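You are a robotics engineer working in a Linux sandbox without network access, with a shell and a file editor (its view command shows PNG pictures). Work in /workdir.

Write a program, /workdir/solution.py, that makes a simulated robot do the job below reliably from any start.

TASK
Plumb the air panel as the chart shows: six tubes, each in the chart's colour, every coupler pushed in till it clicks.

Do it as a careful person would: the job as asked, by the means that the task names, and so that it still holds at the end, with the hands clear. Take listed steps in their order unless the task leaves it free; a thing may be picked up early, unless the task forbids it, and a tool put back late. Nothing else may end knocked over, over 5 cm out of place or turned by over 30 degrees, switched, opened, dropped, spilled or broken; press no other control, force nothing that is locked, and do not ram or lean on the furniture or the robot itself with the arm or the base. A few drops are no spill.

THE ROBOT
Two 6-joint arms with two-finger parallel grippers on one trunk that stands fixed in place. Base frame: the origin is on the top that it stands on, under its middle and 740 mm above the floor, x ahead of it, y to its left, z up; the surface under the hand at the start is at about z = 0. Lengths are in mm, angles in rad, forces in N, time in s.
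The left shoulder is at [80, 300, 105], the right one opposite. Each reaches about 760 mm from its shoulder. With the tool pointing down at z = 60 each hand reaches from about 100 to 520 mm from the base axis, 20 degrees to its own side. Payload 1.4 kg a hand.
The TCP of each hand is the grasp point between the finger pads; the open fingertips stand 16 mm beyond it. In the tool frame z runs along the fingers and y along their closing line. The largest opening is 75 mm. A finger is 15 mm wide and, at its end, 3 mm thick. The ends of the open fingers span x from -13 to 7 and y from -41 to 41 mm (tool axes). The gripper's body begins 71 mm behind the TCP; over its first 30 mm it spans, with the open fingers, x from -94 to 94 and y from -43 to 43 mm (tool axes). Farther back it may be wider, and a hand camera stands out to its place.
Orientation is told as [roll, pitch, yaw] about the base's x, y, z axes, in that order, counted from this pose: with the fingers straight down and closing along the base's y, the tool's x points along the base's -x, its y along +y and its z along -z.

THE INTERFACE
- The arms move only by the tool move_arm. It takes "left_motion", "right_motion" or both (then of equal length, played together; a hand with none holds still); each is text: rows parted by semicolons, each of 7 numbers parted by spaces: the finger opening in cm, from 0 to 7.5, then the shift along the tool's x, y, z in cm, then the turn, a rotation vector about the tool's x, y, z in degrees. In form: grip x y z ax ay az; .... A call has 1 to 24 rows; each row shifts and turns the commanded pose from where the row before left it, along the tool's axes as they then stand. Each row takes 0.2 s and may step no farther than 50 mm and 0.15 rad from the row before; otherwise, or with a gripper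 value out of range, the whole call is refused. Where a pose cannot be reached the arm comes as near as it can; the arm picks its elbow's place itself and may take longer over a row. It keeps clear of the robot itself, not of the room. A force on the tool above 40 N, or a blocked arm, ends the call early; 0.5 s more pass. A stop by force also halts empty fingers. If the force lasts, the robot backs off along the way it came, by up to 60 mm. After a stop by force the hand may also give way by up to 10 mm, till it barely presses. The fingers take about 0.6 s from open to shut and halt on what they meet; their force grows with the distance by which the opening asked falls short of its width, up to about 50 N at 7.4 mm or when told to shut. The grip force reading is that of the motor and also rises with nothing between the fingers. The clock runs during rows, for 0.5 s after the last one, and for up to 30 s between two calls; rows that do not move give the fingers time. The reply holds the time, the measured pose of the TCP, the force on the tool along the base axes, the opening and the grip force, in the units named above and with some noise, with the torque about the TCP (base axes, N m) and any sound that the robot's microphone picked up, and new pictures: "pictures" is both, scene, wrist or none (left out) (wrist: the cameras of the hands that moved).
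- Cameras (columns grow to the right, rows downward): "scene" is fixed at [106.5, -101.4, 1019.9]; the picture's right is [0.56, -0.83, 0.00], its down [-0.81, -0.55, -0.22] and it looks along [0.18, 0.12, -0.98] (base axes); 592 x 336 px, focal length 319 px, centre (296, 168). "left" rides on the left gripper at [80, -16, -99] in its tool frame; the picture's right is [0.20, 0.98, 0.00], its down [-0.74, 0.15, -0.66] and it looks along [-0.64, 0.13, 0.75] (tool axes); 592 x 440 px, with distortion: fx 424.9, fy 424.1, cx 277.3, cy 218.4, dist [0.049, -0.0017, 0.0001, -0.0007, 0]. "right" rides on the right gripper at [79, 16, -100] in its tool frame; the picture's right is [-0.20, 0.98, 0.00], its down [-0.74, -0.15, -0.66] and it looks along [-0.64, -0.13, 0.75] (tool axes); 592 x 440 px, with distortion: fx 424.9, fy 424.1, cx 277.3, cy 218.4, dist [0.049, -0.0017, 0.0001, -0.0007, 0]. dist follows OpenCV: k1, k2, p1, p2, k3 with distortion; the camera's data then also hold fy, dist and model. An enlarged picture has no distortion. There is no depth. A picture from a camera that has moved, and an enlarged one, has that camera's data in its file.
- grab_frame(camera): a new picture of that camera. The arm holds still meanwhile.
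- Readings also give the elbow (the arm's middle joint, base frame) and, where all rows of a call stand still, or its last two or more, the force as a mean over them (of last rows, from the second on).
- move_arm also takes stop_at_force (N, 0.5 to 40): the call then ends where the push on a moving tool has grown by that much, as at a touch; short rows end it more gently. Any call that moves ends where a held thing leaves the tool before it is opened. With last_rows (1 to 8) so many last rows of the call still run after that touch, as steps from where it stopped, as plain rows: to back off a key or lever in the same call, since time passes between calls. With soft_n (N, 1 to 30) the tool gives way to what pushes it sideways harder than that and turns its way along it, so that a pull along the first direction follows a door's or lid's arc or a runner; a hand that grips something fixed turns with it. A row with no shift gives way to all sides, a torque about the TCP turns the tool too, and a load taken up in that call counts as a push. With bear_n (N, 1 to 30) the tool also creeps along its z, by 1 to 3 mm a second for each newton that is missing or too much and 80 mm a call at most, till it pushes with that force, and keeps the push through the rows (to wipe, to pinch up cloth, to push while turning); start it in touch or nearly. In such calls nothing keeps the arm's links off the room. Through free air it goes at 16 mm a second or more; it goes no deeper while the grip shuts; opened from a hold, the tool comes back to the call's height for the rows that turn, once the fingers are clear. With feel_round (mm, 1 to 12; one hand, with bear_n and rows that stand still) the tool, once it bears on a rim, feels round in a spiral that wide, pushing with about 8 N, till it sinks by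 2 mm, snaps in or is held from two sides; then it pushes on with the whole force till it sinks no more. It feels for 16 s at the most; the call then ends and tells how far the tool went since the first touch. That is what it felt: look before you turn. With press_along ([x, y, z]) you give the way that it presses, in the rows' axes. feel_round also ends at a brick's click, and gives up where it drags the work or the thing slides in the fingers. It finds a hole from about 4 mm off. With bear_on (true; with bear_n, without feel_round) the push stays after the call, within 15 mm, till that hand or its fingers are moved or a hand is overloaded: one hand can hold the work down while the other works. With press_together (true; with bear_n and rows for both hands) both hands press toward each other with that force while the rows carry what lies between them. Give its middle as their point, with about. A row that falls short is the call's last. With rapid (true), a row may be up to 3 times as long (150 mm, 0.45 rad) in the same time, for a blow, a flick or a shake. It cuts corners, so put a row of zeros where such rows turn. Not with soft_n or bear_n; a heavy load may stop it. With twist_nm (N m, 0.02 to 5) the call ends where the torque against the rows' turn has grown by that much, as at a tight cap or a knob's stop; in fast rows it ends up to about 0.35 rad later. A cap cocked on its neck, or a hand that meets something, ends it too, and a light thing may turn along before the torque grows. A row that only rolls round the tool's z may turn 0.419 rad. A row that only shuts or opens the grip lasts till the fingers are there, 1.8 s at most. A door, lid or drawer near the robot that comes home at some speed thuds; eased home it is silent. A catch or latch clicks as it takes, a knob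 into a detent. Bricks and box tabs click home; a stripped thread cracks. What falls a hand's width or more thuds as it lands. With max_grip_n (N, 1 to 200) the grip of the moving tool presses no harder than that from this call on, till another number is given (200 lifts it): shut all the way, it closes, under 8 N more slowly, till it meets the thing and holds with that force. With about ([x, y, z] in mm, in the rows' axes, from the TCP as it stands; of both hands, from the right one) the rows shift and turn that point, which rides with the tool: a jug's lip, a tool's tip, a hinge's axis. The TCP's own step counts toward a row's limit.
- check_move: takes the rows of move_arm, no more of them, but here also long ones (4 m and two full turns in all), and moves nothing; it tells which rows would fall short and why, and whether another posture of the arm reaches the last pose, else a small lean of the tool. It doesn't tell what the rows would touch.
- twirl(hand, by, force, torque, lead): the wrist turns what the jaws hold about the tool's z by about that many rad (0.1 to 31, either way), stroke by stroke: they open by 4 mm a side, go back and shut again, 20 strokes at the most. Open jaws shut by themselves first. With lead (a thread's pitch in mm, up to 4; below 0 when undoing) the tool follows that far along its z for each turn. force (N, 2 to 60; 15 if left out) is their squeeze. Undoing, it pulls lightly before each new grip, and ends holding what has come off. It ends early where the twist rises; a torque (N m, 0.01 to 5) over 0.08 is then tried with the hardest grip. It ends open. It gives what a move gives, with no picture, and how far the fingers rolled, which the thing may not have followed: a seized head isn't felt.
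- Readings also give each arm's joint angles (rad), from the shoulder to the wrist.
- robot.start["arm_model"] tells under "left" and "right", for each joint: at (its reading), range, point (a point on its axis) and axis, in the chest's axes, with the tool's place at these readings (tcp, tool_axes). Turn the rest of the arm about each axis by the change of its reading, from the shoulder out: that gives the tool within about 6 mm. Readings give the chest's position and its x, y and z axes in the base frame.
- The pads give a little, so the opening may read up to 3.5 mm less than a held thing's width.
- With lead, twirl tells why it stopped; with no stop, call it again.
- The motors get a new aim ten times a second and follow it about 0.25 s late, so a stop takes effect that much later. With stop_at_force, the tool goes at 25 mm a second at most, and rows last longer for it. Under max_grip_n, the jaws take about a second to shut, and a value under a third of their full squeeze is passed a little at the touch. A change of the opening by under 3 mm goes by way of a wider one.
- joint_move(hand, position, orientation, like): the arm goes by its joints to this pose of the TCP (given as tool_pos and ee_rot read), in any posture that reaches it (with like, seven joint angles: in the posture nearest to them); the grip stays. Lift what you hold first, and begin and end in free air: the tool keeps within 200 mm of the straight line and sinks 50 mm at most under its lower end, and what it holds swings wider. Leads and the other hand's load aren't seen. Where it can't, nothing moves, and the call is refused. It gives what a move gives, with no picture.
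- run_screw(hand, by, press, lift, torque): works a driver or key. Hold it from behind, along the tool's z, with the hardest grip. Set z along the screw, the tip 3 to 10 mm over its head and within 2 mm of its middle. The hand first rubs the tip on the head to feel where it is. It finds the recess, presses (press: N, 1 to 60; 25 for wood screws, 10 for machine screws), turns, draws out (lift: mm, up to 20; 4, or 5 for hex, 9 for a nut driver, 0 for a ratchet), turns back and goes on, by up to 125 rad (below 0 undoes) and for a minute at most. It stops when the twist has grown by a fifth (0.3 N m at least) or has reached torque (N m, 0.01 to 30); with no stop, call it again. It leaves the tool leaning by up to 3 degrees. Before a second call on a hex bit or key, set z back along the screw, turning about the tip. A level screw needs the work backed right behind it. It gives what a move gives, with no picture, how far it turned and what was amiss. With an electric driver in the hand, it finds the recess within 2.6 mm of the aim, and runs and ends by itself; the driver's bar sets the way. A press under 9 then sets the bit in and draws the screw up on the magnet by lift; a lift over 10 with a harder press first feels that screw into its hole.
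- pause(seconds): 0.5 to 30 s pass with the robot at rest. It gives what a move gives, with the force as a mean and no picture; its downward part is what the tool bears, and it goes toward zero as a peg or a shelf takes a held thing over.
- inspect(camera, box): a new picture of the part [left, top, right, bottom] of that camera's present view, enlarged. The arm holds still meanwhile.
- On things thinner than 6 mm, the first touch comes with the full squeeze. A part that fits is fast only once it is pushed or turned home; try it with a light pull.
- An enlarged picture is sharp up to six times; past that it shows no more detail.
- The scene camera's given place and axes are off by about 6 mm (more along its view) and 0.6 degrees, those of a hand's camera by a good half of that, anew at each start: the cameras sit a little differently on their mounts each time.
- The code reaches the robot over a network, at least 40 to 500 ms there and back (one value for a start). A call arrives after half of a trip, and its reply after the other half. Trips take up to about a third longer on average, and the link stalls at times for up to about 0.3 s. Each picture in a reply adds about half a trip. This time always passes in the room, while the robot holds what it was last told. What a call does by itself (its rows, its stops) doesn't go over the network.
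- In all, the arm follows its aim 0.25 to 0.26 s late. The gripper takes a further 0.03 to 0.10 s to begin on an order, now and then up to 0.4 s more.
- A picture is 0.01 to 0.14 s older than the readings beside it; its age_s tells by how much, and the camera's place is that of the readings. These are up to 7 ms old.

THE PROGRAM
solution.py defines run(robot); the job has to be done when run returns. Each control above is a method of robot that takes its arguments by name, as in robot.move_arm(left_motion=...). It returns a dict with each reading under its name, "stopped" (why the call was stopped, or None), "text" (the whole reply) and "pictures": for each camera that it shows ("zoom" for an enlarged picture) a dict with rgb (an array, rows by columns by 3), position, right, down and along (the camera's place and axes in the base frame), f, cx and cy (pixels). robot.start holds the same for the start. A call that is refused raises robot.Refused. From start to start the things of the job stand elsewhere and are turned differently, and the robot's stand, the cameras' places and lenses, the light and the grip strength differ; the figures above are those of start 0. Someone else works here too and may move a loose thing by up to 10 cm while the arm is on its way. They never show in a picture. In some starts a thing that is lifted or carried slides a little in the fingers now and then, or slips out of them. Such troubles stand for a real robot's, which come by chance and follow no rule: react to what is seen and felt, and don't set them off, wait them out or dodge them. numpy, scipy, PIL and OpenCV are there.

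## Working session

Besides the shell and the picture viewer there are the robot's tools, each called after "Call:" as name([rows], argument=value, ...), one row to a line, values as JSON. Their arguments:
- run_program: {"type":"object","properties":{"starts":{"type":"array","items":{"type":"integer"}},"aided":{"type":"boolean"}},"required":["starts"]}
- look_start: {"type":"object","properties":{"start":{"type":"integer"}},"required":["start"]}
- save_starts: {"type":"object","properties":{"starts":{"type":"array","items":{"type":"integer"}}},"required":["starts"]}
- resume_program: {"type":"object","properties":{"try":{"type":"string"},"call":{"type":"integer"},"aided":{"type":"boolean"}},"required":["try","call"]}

Start 0 reads:
time: 0.0
left_tool_pos: [396.6, 298.0, 133.0]
left_ee_rot: [-0.002, 0.005, 0.003]
left_wrist_force: [0.0, -1.0, 0.2]
left_torque: [0.0, 0.01, -0.02]
left_finger_gap: 75.0
left_gripper_force: 0.1
left_joint angles: [0.003, 0.436, 0.0, 1.262, 1.45, 1.569, 0.007]
left_elbow: [191.1, 299.9, 344.0]
right_tool_pos: [397.4, -298.1, 131.1]
right_ee_rot: [0.003, 0.001, 0.0]
right_wrist_force: [0.0, 0.6, -0.6]
right_torque: [-0.03, -0.03, -0.02]
right_finger_gap: 75.0
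right_gripper_force: 0.1
right_joint angles: [0.003, 0.435, 0.0, 1.269, 1.44, 1.567, 0.003]
right_elbow: [190.9, -300.1, 345.1]
chest position: [-0.1, -0.1, 104.8]
chest axes: [[1.0, 0.0, 0.0], [0.0, 1.0, 0.0], [0.0, 0.0, 1.0]]
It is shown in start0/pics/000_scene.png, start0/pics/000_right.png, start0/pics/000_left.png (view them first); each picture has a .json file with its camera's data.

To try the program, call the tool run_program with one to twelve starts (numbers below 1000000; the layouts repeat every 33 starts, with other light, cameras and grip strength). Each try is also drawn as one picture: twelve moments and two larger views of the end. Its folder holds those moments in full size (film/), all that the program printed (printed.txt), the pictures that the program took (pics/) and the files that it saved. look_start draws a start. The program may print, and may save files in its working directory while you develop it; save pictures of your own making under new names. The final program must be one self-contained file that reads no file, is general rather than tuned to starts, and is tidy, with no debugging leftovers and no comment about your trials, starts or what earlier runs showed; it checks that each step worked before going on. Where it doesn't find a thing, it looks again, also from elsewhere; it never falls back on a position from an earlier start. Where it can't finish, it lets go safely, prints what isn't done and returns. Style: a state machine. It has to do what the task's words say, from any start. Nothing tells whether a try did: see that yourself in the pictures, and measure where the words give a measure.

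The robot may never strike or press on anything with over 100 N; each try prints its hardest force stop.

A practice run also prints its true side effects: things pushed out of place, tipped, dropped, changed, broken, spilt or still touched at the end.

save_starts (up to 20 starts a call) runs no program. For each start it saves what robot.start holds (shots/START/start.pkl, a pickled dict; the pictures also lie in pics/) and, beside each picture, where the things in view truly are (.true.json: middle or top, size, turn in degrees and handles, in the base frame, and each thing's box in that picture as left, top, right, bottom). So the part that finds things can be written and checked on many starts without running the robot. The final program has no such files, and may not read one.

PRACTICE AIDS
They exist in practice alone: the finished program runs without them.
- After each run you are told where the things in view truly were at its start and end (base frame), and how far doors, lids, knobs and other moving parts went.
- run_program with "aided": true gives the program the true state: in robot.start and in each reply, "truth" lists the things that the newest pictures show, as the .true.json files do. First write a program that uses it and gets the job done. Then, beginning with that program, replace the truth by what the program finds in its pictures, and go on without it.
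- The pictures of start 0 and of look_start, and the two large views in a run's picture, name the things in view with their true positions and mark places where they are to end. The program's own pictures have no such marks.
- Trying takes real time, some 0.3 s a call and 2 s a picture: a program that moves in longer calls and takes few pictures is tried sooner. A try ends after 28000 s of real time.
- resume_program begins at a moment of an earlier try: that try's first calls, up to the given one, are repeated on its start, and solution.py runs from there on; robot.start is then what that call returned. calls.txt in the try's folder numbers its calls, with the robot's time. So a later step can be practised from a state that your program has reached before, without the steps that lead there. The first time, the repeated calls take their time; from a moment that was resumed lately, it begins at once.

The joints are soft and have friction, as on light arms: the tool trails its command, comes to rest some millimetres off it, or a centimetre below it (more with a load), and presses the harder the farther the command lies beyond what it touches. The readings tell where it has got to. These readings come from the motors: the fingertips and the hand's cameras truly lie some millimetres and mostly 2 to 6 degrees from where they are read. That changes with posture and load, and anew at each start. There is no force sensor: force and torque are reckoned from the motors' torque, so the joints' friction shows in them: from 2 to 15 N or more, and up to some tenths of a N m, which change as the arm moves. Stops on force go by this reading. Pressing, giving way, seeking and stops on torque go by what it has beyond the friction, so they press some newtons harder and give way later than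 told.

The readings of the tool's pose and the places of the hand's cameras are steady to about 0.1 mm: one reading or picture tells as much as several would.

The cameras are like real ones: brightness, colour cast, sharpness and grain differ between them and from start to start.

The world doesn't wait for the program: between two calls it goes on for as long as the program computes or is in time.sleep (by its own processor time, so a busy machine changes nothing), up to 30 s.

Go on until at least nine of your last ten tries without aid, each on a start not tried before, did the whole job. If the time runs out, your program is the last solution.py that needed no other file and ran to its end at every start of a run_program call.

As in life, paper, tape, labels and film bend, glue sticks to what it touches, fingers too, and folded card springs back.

```bash
cd /workdir; ls -laR . | head -50; cat start0/pics/*.json; nproc; free -g; python3 -c "import numpy, scipy, cv2, PIL; print(numpy.__version__, scipy.__version__, cv2.__version__, PIL.__version__)"
```

```text
.:
total 16
drwxr-xr-x  4 agent agent 4096 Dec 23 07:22 .
drwxr-xr-x 22 root  root  4096 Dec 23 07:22 ..
drwxr-xr-x  2 agent agent 4096 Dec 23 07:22 pics
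drwxr-xr-x  3 agent agent 4096 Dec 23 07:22 start0

./pics:
total 8
drwxr-xr-x 2 agent agent 4096 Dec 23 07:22 .
drwxr-xr-x 4 agent agent 4096 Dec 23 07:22 ..

./start0:
total 12
drwxr-xr-x 3 agent agent 4096 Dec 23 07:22 .
drwxr-xr-x 4 agent agent 4096 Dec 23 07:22 ..
drwxr-xr-x 2 agent agent 4096 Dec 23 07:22 pics

./start0/pics:
total 992
drwxr-xr-x 2 agent agent   4096 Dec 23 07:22 .
drwxr-xr-x 3 agent agent   4096 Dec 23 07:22 ..
-rw-r--r-- 1 agent agent    274 Jan  1  1970 000_left.json
-rw-r--r-- 1 agent agent 301704 Jan  1  1970 000_left.png
-rw-r--r-- 1 agent agent    273 Jan  1  1970 000_right.json
-rw-r--r-- 1 agent agent 363552 Jan  1  1970 000_right.png
-rw-r--r-- 1 agent agent    195 Jan  1  1970 000_scene.json
-rw-r--r-- 1 agent agent 325328 Jan  1  1970 000_scene.png
{"position": [317.7, 282.2, 231.6], "right": [-0.2067, 0.9784, -0.0016], "down": [0.7419, 0.1578, 0.6517], "along": [0.6378, 0.1335, -0.7585], "f": 424.9, "cx": 277.3, "cy": 218.4, "fy": 424.1, "dist": [0.049, -0.0017, 0.0001, -0.0007, 0], "model": "radial", "age_s": 0.084}{"position": [318.9, -282.0, 230.7], "right": [0.2034, 0.9791, 0.0023], "down": [0.74, -0.1554, 0.6545], "along": [0.6411, -0.1313, -0.7561], "f": 424.9, "cx": 277.3, "cy": 218.4, "fy": 424.1, "dist": [0.049, -0.0017, 0.0001, -0.0007, 0], "model": "radial", "age_s": 0.073}{"position": [106.5, -101.4, 1019.9], "right": [0.5636, -0.826, 0.0], "down": [-0.8062, -0.5501, -0.2177], "along": [0.1798, 0.1227, -0.976], "f": 318.6, "cx": 296.0, "cy": 168.0, "age_s": 0.098}2
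               total        used        free      shared  buff/cache   available
Mem:               3           0           3           0           0           3
Swap:              0           0           0
2.3.5 1.16.1 4.12.0 12.3.0
```

View /workdir/start0/pics/000_scene.png

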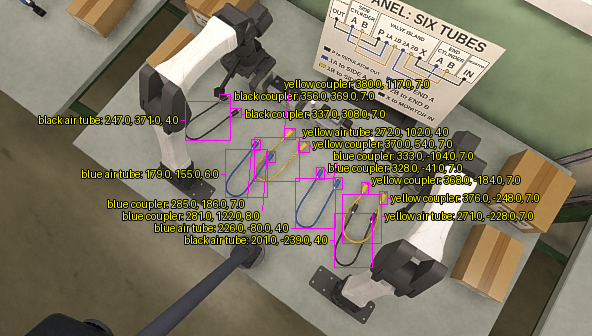

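View /workdir/start0/pics/000_right.png

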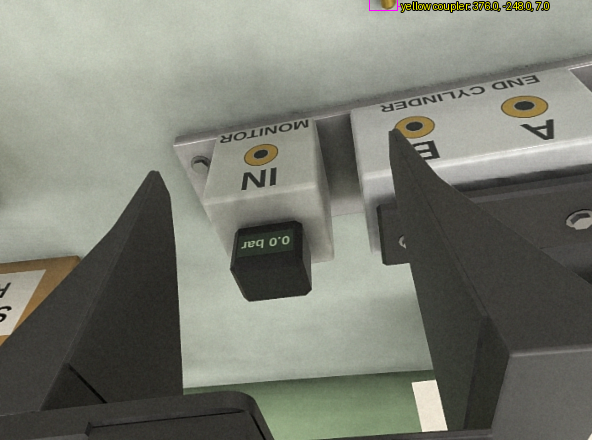

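View /workdir/start0/pics/000_left.png

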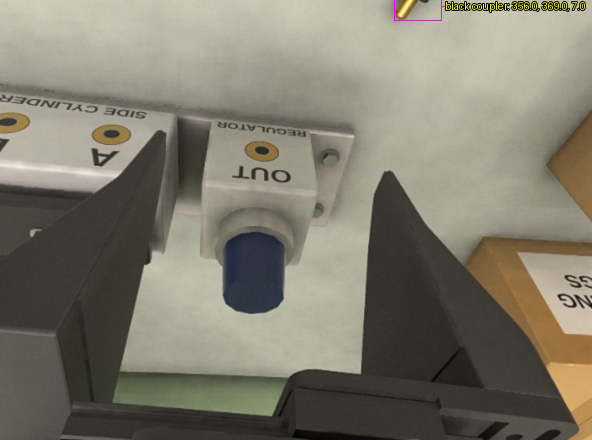

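Call:
save_starts(starts=[0,1,2,3,4,5,6,7,8,9,10,11,12,13,14,15,16,17,18,19])

```text
shots/0: start.pkl, pics/000_scene.true.json, pics/000_right.true.json, pics/000_left.true.json
shots/1: start.pkl, pics/000_scene.true.json, pics/000_right.true.json, pics/000_left.true.json
shots/2: start.pkl, pics/000_scene.true.json, pics/000_right.true.json, pics/000_left.true.json
shots/3: start.pkl, pics/000_scene.true.json, pics/000_right.true.json, pics/000_left.true.json
shots/4: start.pkl, pics/000_scene.true.json, pics/000_right.true.json, pics/000_left.true.json
shots/5: start.pkl, pics/000_scene.true.json, pics/000_right.true.json, pics/000_left.true.json
shots/6: start.pkl, pics/000_scene.true.json, pics/000_right.true.json, pics/000_left.true.json
shots/7: start.pkl, pics/000_scene.true.json, pics/000_right.true.json, pics/000_left.true.json
shots/8: start.pkl, pics/000_scene.true.json, pics/000_right.true.json, pics/000_left.true.json
shots/9: start.pkl, pics/000_scene.true.json, pics/000_right.true.json, pics/000_left.true.json
shots/10: start.pkl, pics/000_scene.true.json, pics/000_right.true.json, pics/000_left.true.json
shots/11: start.pkl, pics/000_scene.true.json, pics/000_right.true.json, pics/000_left.true.json
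shots/12: start.pkl, pics/000_scene.true.json, pics/000_right.true.json, pics/000_left.true.json
shots/13: start.pkl, pics/000_scene.true.json, pics/000_right.true.json, pics/000_left.true.json
shots/14: start.pkl, pics/000_scene.true.json, pics/000_right.true.json, pics/000_left.true.json
shots/15: start.pkl, pics/000_scene.true.json, pics/000_right.true.json, pics/000_left.true.json
shots/16: start.pkl, pics/000_scene.true.json, pics/000_right.true.json, pics/000_left.true.json
shots/17: start.pkl, pics/000_scene.true.json, pics/000_right.true.json, pics/000_left.true.json
shots/18: start.pkl, pics/000_scene.true.json, pics/000_right.true.json, pics/000_left.true.json
shots/19: start.pkl, pics/000_scene.true.json, pics/000_right.true.json, pics/000_left.true.json
```

Call:
look_start(start=1)

```text
time: 0.0
left_tool_pos: [400.1, 297.7, 113.6]
left_ee_rot: [-0.003, -0.007, -0.001]
left_wrist_force: [0.2, -0.6, 0.4]
left_torque: [-0.03, -0.01, -0.02]
left_finger_gap: 75.0
left_gripper_force: 0.1
left_joint angles: [0.005, 0.429, 0.0, 1.344, 1.36, 1.567, 0.005]
left_elbow: [190.1, 299.0, 344.9]
right_tool_pos: [396.9, -297.7, 130.9]
right_ee_rot: [0.004, 0.004, -0.002]
right_wrist_force: [-0.5, -0.1, -0.8]
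right_torque: [0.01, -0.02, 0.01]
right_finger_gap: 75.0
right_gripper_force: 0.0
right_joint angles: [0.005, 0.435, 0.0, 1.271, 1.44, 1.567, 0.005]
right_elbow: [191.0, -299.0, 344.9]
chest position: [0.1, 0.2, 104.9]
chest axes: [[1.0, 0.0, 0.0], [0.0, 1.0, 0.0], [0.0, 0.0, 1.0]]
pictures: runs/002_start1/pics/000_scene.png, runs/002_start1/pics/000_right.png, runs/002_start1/pics/000_left.png
```

```bash
cd /workdir; ls -R shots/0 runs; cat shots/0/pics/000_scene.true.json; echo; cat shots/0/pics/000_left.true.json; python3 -c "
import pickle
s=pickle.load(open('shots/0/start.pkl','rb'))
for k,v in s.items():
    if k!='pictures': print(k, v)
for k,v in s['pictures'].items():
    print(k, {a:(b if a!='rgb' else b.shape) for a,b in v.items()})
"
```

```text
runs:
002_start1

runs/002_start1:
pics

runs/002_start1/pics:
000_left.json
000_left.png
000_right.json
000_right.png
000_scene.json
000_scene.png

shots/0:
pics
start.pkl

shots/0/pics:
000_left.json
000_left.png
000_left.true.json
000_right.json
000_right.png
000_right.true.json
000_scene.json
000_scene.png
000_scene.true.json
{"time_s": 0.0, "things": [{"name": "black air tube", "centre": [247.0, 371.0, 4.0], "corners": [[180.0, 369.0, 3.0], [318.0, 315.0, 7.0], [337.0, 376.0, 7.0], [195.0, 412.0, 3.0]], "top_z": 7.0, "box": [185, 101, 230, 140]}, {"name": "black coupler", "centre": [356.0, 369.0, 7.0], "size": [14.0, 14.0, 44.0], "yaw": -108.0, "tilt": 90, "foot_top_z": [0.0, 14.0], "box": [219, 94, 230, 103]}, {"name": "black coupler", "centre": [337.0, 308.0, 7.0], "size": [14.0, 14.0, 44.0], "yaw": -108.0, "tilt": 90, "foot_top_z": [0.0, 14.0], "box": [230, 108, 241, 117]}, {"name": "blue air tube", "centre": [179.0, 155.0, 6.0], "corners": [[117.0, 179.0, 3.0], [119.0, 128.0, 5.0], [261.0, 122.0, 9.0], [265.0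, 186.0, 7.0]], "top_z": 9.0, "box": [225, 149, 267, 197]}, {"name": "blue coupler", "centre": [285.0, 186.0, 7.0], "size": [14.0, 14.0, 44.0], "yaw": -90.0, "tilt": 90, "foot_top_z": [0.0, 14.0], "box": [251, 139, 260, 150]}, {"name": "blue coupler", "centre": [281.0, 122.0, 8.0], "size": [14.0, 14.0, 44.0], "yaw": -90.0, "tilt": 87, "foot_top_z": [-1.0, 16.0], "box": [266, 151, 275, 162]}, {"name": "yellow air tube", "centre": [272.0, 102.0, 4.0], "corners": [[207.0, 90.0, 3.0], [351.0, 57.0, 7.0], [361.0, 120.0, 7.0], [214.0, 135.0, 3.0]], "top_z": 7.0, "box": [254, 137, 299, 181]}, {"name": "yellow coupler", "centre": [380.0, 117.0, 7.0], "size": [14.0, 14.0, 44.0], "yaw": -100.0, "tilt": 90, "foot_top_z": [0.0, 14.0], "box": [284, 128, 295, 139]}, {"name": "yellow coupler", "centre": [370.0, 54.0, 7.0], "size": [14.0, 14.0, 44.0], "yaw": -99.0, "tilt": 90, "foot_top_z": [0.0, 14.0], "box": [298, 141, 309, 152]}, {"name": "blue air tube", "centre": [226.0, -80.0, 4.0], "corners": [[162.0, -62.0, 3.0], [165.0, -108.0, 3.0], [313.0, -106.0, 7.0], [308.0, -42.0, 7.0]], "top_z": 7.0, "box": [295, 178, 335, 228]}, {"name": "blue coupler", "centre": [328.0, -41.0, 7.0], "size": [14.0, 14.0, 44.0], "yaw": -86.0, "tilt": 90, "foot_top_z": [0.0, 14.0], "box": [316, 167, 324, 179]}, {"name": "blue coupler", "centre": [333.0, -104.0, 7.0], "size": [14.0, 14.0, 44.0], "yaw": -86.0, "tilt": 90, "foot_top_z": [0.0, 14.0], "box": [333, 177, 342, 189]}, {"name": "yellow air tube", "centre": [271.0, -228.0, 7.0], "corners": [[214.0, -206.0, 10.0], [221.0, -264.0, 10.0], [356.0, -250.0, 7.0], [348.0, -186.0, 7.0]], "top_z": 11.0, "box": [342, 194, 381, 243]}, {"name": "yellow coupler", "centre": [368.0, -184.0, 7.0], "size": [14.0, 14.0, 44.0], "yaw": -83.0, "tilt": 90, "foot_top_z":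 [0.0, 14.0], "box": [361, 182, 368, 194]}, {"name": "yellow coupler", "centre": [376.0, -248.0, 7.0], "size": [14.0, 14.0, 44.0], "yaw": -83.0, "tilt": 90, "foot_top_z": [0.0, 14.0], "box": [379, 191, 387, 204]}, {"name": "black air tube", "centre": [201.0, -239.0, 4.0], "corners": [[136.0, -226.0, 3.0], [142.0, -271.0, 3.0], [289.0, -259.0, 7.0], [279.0, -195.0, 7.0]], "top_z": 7.0, "box": [334, 213, 372, 267]}]}
{"time_s": 0.0, "things": [{"name": "black air tube", "centre": [247.0, 371.0, 4.0], "corners": [[180.0, 369.0, 3.0], [318.0, 315.0, 7.0], [337.0, 376.0, 7.0], [195.0, 412.0, 3.0]], "top_z": 7.0}, {"name": "black coupler", "centre": [356.0, 369.0, 7.0], "size": [14.0, 14.0, 44.0], "yaw": -108.0, "tilt": 90, "foot_top_z": [0.0, 14.0], "box": [394, -17, 441, 20]}, {"name": "black coupler", "centre": [337.0, 308.0, 7.0], "size": [14.0, 14.0, 44.0], "yaw": -108.0, "tilt": 90, "foot_top_z": [0.0, 14.0]}, {"name": "blue air tube", "centre": [179.0, 155.0, 6.0], "corners": [[117.0, 179.0, 3.0], [119.0, 128.0, 5.0], [261.0, 122.0, 9.0], [265.0, 186.0, 7.0]], "top_z": 9.0}, {"name": "blue coupler", "centre": [285.0, 186.0, 7.0], "size": [14.0, 14.0, 44.0], "yaw": -90.0, "tilt": 90, "foot_top_z": [0.0, 14.0]}, {"name": "blue coupler", "centre": [281.0, 122.0, 8.0], "size": [14.0, 14.0, 44.0], "yaw": -90.0, "tilt": 87, "foot_top_z": [-1.0, 16.0]}, {"name": "yellow air tube", "centre": [272.0, 102.0, 4.0], "corners": [[207.0, 90.0, 3.0], [351.0, 57.0, 7.0], [361.0, 120.0, 7.0], [214.0, 135.0, 3.0]], "top_z": 7.0}, {"name": "yellow coupler", "centre": [380.0, 117.0, 7.0], "size": [14.0, 14.0, 44.0], "yaw": -100.0, "tilt": 90, "foot_top_z": [0.0, 14.0]}, {"name": "yellow coupler", "centre": [370.0, 54.0, 7.0], "size": [14.0, 14.0, 44.0], "yaw": -99.0, "tilt": 90, "foot_top_z":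 [0.0, 14.0]}, {"name": "blue air tube", "centre": [226.0, -80.0, 4.0], "corners": [[162.0, -62.0, 3.0], [165.0, -108.0, 3.0], [313.0, -106.0, 7.0], [308.0, -42.0, 7.0]], "top_z": 7.0}, {"name": "blue coupler", "centre": [328.0, -41.0, 7.0], "size": [14.0, 14.0, 44.0], "yaw": -86.0, "tilt": 90, "foot_top_z": [0.0, 14.0]}, {"name": "blue coupler", "centre": [333.0, -104.0, 7.0], "size": [14.0, 14.0, 44.0], "yaw": -86.0, "tilt": 90, "foot_top_z": [0.0, 14.0]}, {"name": "yellow air tube", "centre": [271.0, -228.0, 7.0], "corners": [[214.0, -206.0, 10.0], [221.0, -264.0, 10.0], [356.0, -250.0, 7.0], [348.0, -186.0, 7.0]], "top_z": 11.0}, {"name": "yellow coupler", "centre": [368.0, -184.0, 7.0], "size": [14.0, 14.0, 44.0], "yaw": -83.0, "tilt": 90, "foot_top_z": [0.0, 14.0]}, {"name": "yellow coupler", "centre": [376.0, -248.0, 7.0], "size": [14.0, 14.0, 44.0], "yaw": -83.0, "tilt": 90, "foot_top_z": [0.0, 14.0]}, {"name": "black air tube", "centre": [201.0, -239.0, 4.0], "corners": [[136.0, -226.0, 3.0], [142.0, -271.0, 3.0], [289.0, -259.0, 7.0], [279.0, -195.0, 7.0]], "top_z": 7.0}]}stopped None
text time: 0.0
left_tool_pos: [396.6, 298.0, 133.0]
left_ee_rot: [-0.002, 0.005, 0.003]
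left_wrist_force: [0.0, -1.0, 0.2]
left_torque: [0.0, 0.01, -0.02]
left_finger_gap: 75.0
left_gripper_force: 0.1
left_joint angles: [0.003, 0.436, 0.0, 1.262, 1.45, 1.569, 0.007]
left_elbow: [191.1, 299.9, 344.0]
right_tool_pos: [397.4, -298.1, 131.1]
right_ee_rot: [0.003, 0.001, 0.0]
right_wrist_force: [0.0, 0.6, -0.6]
right_torque: [-0.03, -0.03, -0.02]
right_finger_gap: 75.0
right_gripper_force: 0.1
right_joint angles: [0.003, 0.435, 0.0, 1.269, 1.44, 1.567, 0.003]
right_elbow: [190.9, -300.1, 345.1]
chest position: [-0.1, -0.1, 104.8]
chest axes: [[1.0, 0.0, 0.0], [0.0, 1.0, 0.0], [0.0, 0.0, 1.0]]
time 0.0
left_tool_pos [396.6, 298.0, 133.0]
left_ee_rot [-0.002, 0.005, 0.003]
left_wrist_force [0.0, -1.0, 0.2]
left_torque [0.0, 0.01, -0.02]
left_finger_gap 75.0
left_gripper_force 0.1
left_joint angles [0.003, 0.436, 0.0, 1.262, 1.45, 1.569, 0.007]
left_elbow [191.1, 299.9, 344.0]
right_tool_pos [397.4, -298.1, 131.1]
right_ee_rot [0.003, 0.001, 0.0]
right_wrist_force [0.0, 0.6, -0.6]
right_torque [-0.03, -0.03, -0.02]
right_finger_gap 75.0
right_gripper_force 0.1
right_joint angles [0.003, 0.435, 0.0, 1.269, 1.44, 1.567, 0.003]
right_elbow [190.9, -300.1, 345.1]
chest position [-0.1, -0.1, 104.8]
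chest axes [[1.0, 0.0, 0.0], [0.0, 1.0, 0.0], [0.0, 0.0, 1.0]]
arm_model {'left': {'at': [0.00349, 0.43546, 0.0, 1.26187, 1.45019, 1.56835, 0.00716], 'range': [[-2.58309, 3.01942], [-1.53589, 2.05949], [0.0, 0.0], [0.03491, 3.05433], [-1.53589, 1.53589], [0.03491, 3.10669], [-2.05949, 2.05949]], 'point': [[60.0, 300.0, -40.9], [80.0, 299.9, 0.0], [80.0, 299.9, 0.0], [191.4, 299.5, 239.4], [442.0, 298.7, 268.0], [481.0, 298.5, 193.8], [441.3, 298.6, 158.7]], 'axis': [[0.0, 0.0, -1.0], [0.0035, 1.0, 0.0], [0.0, 0.0, 0.0], [0.0035, 1.0, 0.0], [0.0035, 1.0, 0.0], [1.0, -0.0035, -0.006], [0.006, 0.0024, 1.0]], 'slides': [False, False, False, False, False, False, False], 'tcp': [396.5, 298.1, 28.0], 'tool_axes': [[-1.0, -0.0038, 0.006], [-0.0038, 1.0, -0.0024], [-0.006, -0.0024, -1.0]]}, 'right': {'at': [0.00332, 0.43459, 0.0, 1.26903, 1.44042, 1.56765, 0.00401], 'range': [[-2.58309, 3.01942], [-1.53589, 2.05949], [0.0, 0.0], [0.03491, 3.05433], [-1.53589, 1.53589], [0.03491, 3.10669], [-2.05949, 2.05949]], 'point': [[60.0, -300.0, -40.9], [80.0, -299.9, 0.0], [80.0, -299.9, 0.0], [191.1, -299.6, 239.5], [441.9, -298.7, 266.5], [481.2, -298.6, 192.4], [441.7, -298.7, 157.2]], 'axis': [[0.0, 0.0, 1.0], [-0.0032, 1.0, 0.0], [0.0, 0.0, 0.0], [-0.0032, 1.0, 0.0], [-0.0032, 1.0, 0.0], [-1.0, -0.0032, 0.0024], [-0.0024, 0.0031, -1.0]], 'slides': [False, False, False, False, False, False, False], 'tcp': [397.3, -298.2, 26.3], 'tool_axes': [[-1.0, 0.0009, 0.0024], [0.0009, 1.0, 0.0031], [-0.0024, 0.0031, -1.0]]}}
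scene {'position': array([ 106.5, -101.4, 1019.9]), 'right': array([ 0.5636, -0.826 ,  0.    ]), 'down': array([-0.8062, -0.5501, -0.2177]), 'along': array([ 0.1798,  0.1227, -0.976 ]), 'f': 318.6, 'cx': 296.0, 'cy': 168.0, 'age_s': 0.098, 'rgb': (336, 592, 3)}
right {'position': array([ 318.9, -282. ,  230.7]), 'right': array([0.2034, 0.9791, 0.0023]), 'down': array([ 0.74  , -0.1554,  0.6545]), 'along': array([ 0.6411, -0.1313, -0.7561]), 'f': 424.9, 'cx': 277.3, 'cy': 218.4, 'fy': 424.1, 'dist': array([ 0.049 , -0.0017,  0.0001, -0.0007,  0.    ]), 'model': 'radial', 'age_s': 0.073, 'rgb': (440, 592, 3)}
left {'position': array([317.7, 282.2, 231.6]), 'right': array([-0.2067,  0.9784, -0.0016]), 'down': array([0.7419, 0.1578, 0.6517]), 'along': array([ 0.6378,  0.1335, -0.7585]), 'f': 424.9, 'cx': 277.3, 'cy': 218.4, 'fy': 424.1, 'dist': array([ 0.049 , -0.0017,  0.0001, -0.0007,  0.    ]), 'model': 'radial', 'age_s': 0.084, 'rgb': (440, 592, 3)}
```

View /workdir/runs/002_start1/pics/000_scene.png

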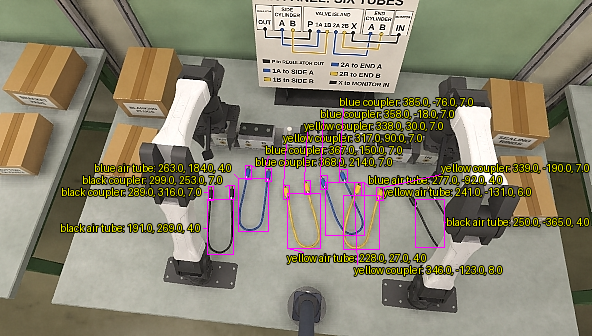

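```bash
cd /workdir; mkdir -p v; cat > mont.py <<'EOF'
import sys, cv2, numpy as np
def mont(paths, out, cols=2, scale=1.0, labels=None):
    ims=[cv2.imread(p) if isinstance(p,str) else p for p in paths]
    ims=[cv2.resize(i,None,fx=scale,fy=scale,interpolation=cv2.INTER_CUBIC if scale>1 else cv2.INTER_AREA) if scale!=1 else i for i in ims]
    h=max(i.shape[0] for i in ims); w=max(i.shape[1] for i in ims)
    rows=(len(ims)+cols-1)//cols
    M=np.zeros((rows*h,cols*w,3),np.uint8)
    for k,i in enumerate(ims):
        r,c=divmod(k,cols)
        M[r*h:r*h+i.shape[0],c*w:c*w+i.shape[1]]=i
        l=labels[k] if labels else (paths[k].split('/')[-1] if isinstance(paths[k],str) else str(k))
        cv2.putText(M,str(l),(c*w+4,r*h+14),cv2.FONT_HERSHEY_SIMPLEX,0.45,(0,0,255),1,cv2.LINE_AA)
    cv2.imwrite(out,M)
if __name__=='__main__':
    mont(sys.argv[4:], sys.argv[1], int(sys.argv[2]), float(sys.argv[3]))
EOF
python3 - <<'EOF'
from mont import mont
mont([f'shots/{i}/pics/000_scene.png' for i in range(0,12)],'v/a.png',3,1.0,labels=list(range(12)))
mont(['shots/1/pics/000_scene.png'],'v/b.png',1,3.0)
EOF
```

```text
(no output)
```

View /workdir/v/a.png

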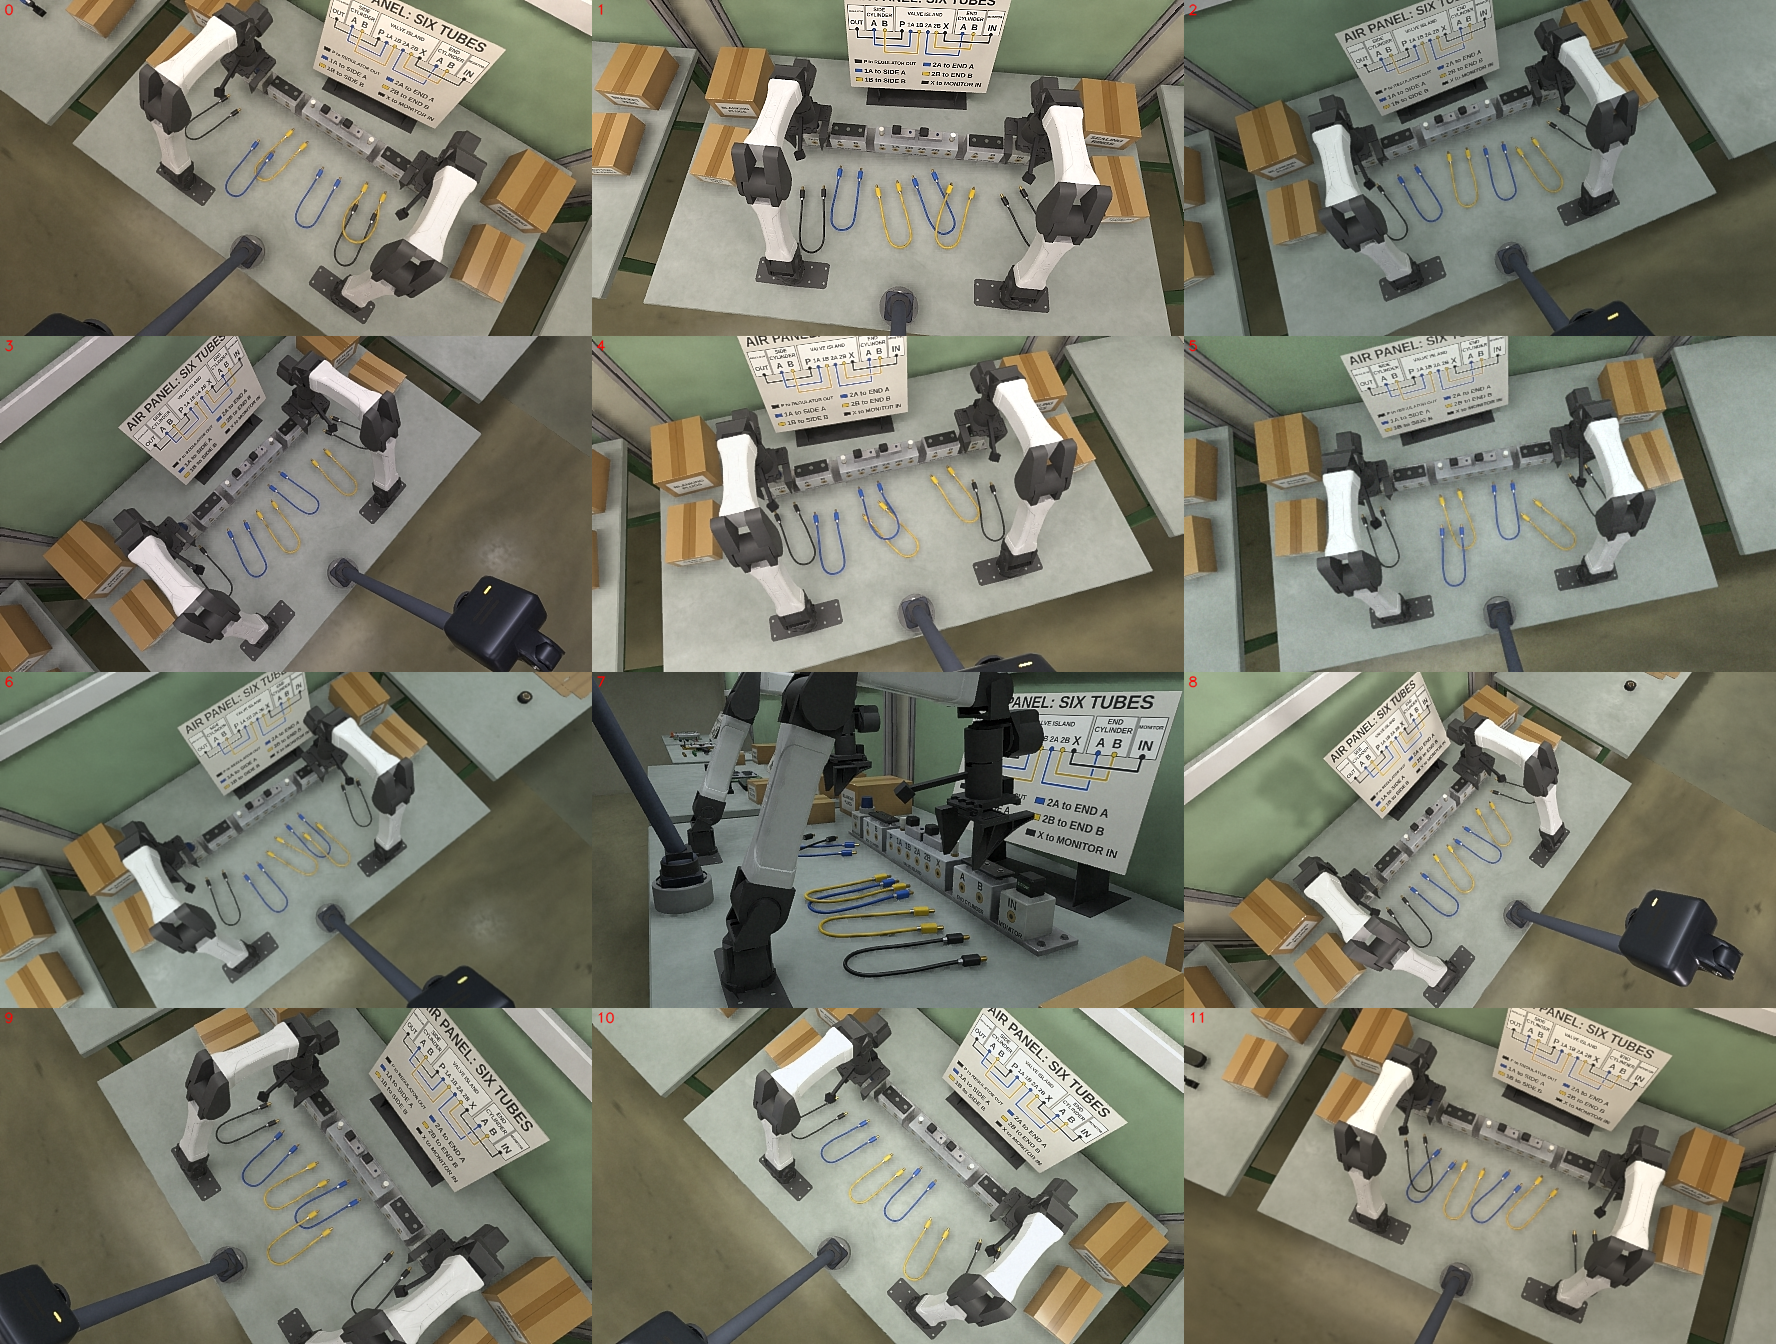

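View /workdir/v/b.png

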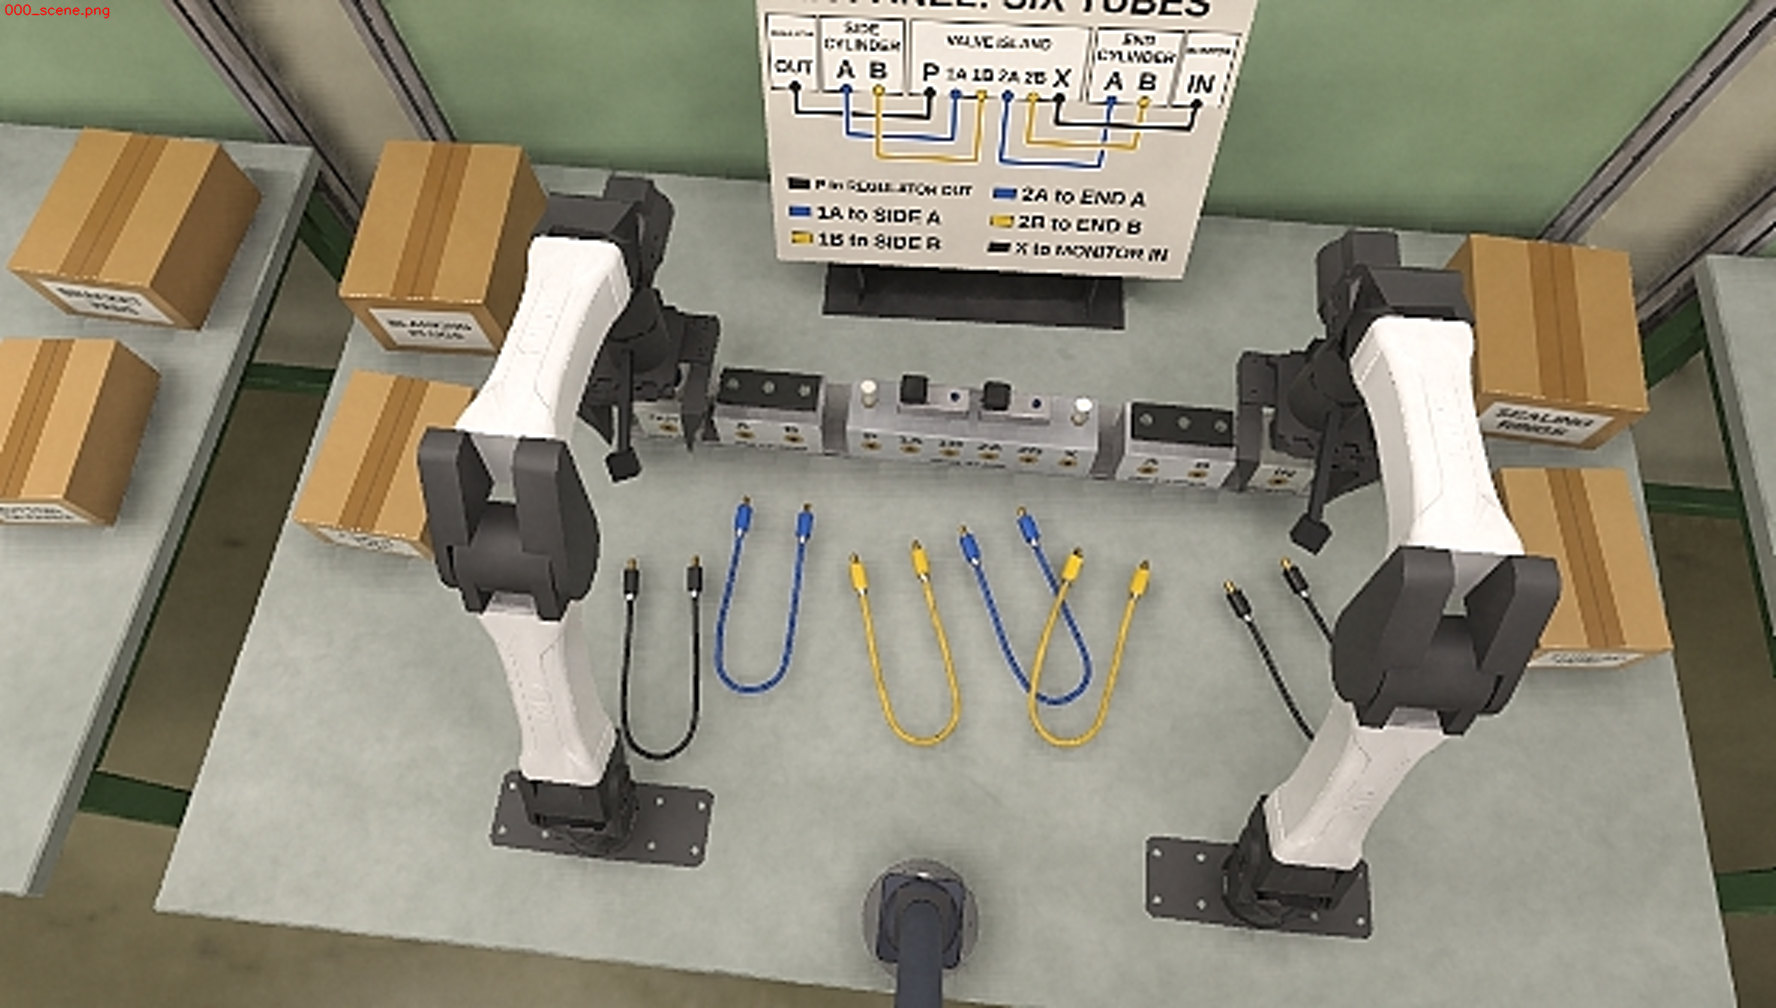

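Call:
save_starts(starts=[20,21,22,23,24,25,26,27,28,29,30,31,32,33,40,66])

```text
shots/20: start.pkl, pics/000_scene.true.json, pics/000_right.true.json, pics/000_left.true.json
shots/21: start.pkl, pics/000_scene.true.json, pics/000_right.true.json, pics/000_left.true.json
shots/22: start.pkl, pics/000_scene.true.json, pics/000_right.true.json, pics/000_left.true.json
shots/23: start.pkl, pics/000_scene.true.json, pics/000_right.true.json, pics/000_left.true.json
shots/24: start.pkl, pics/000_scene.true.json, pics/000_right.true.json, pics/000_left.true.json
shots/25: start.pkl, pics/000_scene.true.json, pics/000_right.true.json, pics/000_left.true.json
shots/26: start.pkl, pics/000_scene.true.json, pics/000_right.true.json, pics/000_left.true.json
shots/27: start.pkl, pics/000_scene.true.json, pics/000_right.true.json, pics/000_left.true.json
shots/28: start.pkl, pics/000_scene.true.json, pics/000_right.true.json, pics/000_left.true.json
shots/29: start.pkl, pics/000_scene.true.json, pics/000_right.true.json, pics/000_left.true.json
shots/30: start.pkl, pics/000_scene.true.json, pics/000_right.true.json, pics/000_left.true.json
shots/31: start.pkl, pics/000_scene.true.json, pics/000_right.true.json, pics/000_left.true.json
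shots/32: start.pkl, pics/000_scene.true.json, pics/000_right.true.json, pics/000_left.true.json
shots/33: start.pkl, pics/000_scene.true.json, pics/000_right.true.json, pics/000_left.true.json
shots/40: start.pkl, pics/000_scene.true.json, pics/000_right.true.json, pics/000_left.true.json
shots/66: start.pkl, pics/000_scene.true.json, pics/000_right.true.json, pics/000_left.true.json
```

```bash
cd /workdir; python3 - <<'EOF'
from mont import mont
mont([f'shots/{i}/pics/000_scene.png' for i in range(12,24)],'v/a.png',3,1.0,labels=list(range(12,24)))
L=list(range(24,34))+[40,66]
mont([f'shots/{i}/pics/000_scene.png' for i in L],'v/b.png',3,1.0,labels=L)
EOF
```

```text
(no output)
```

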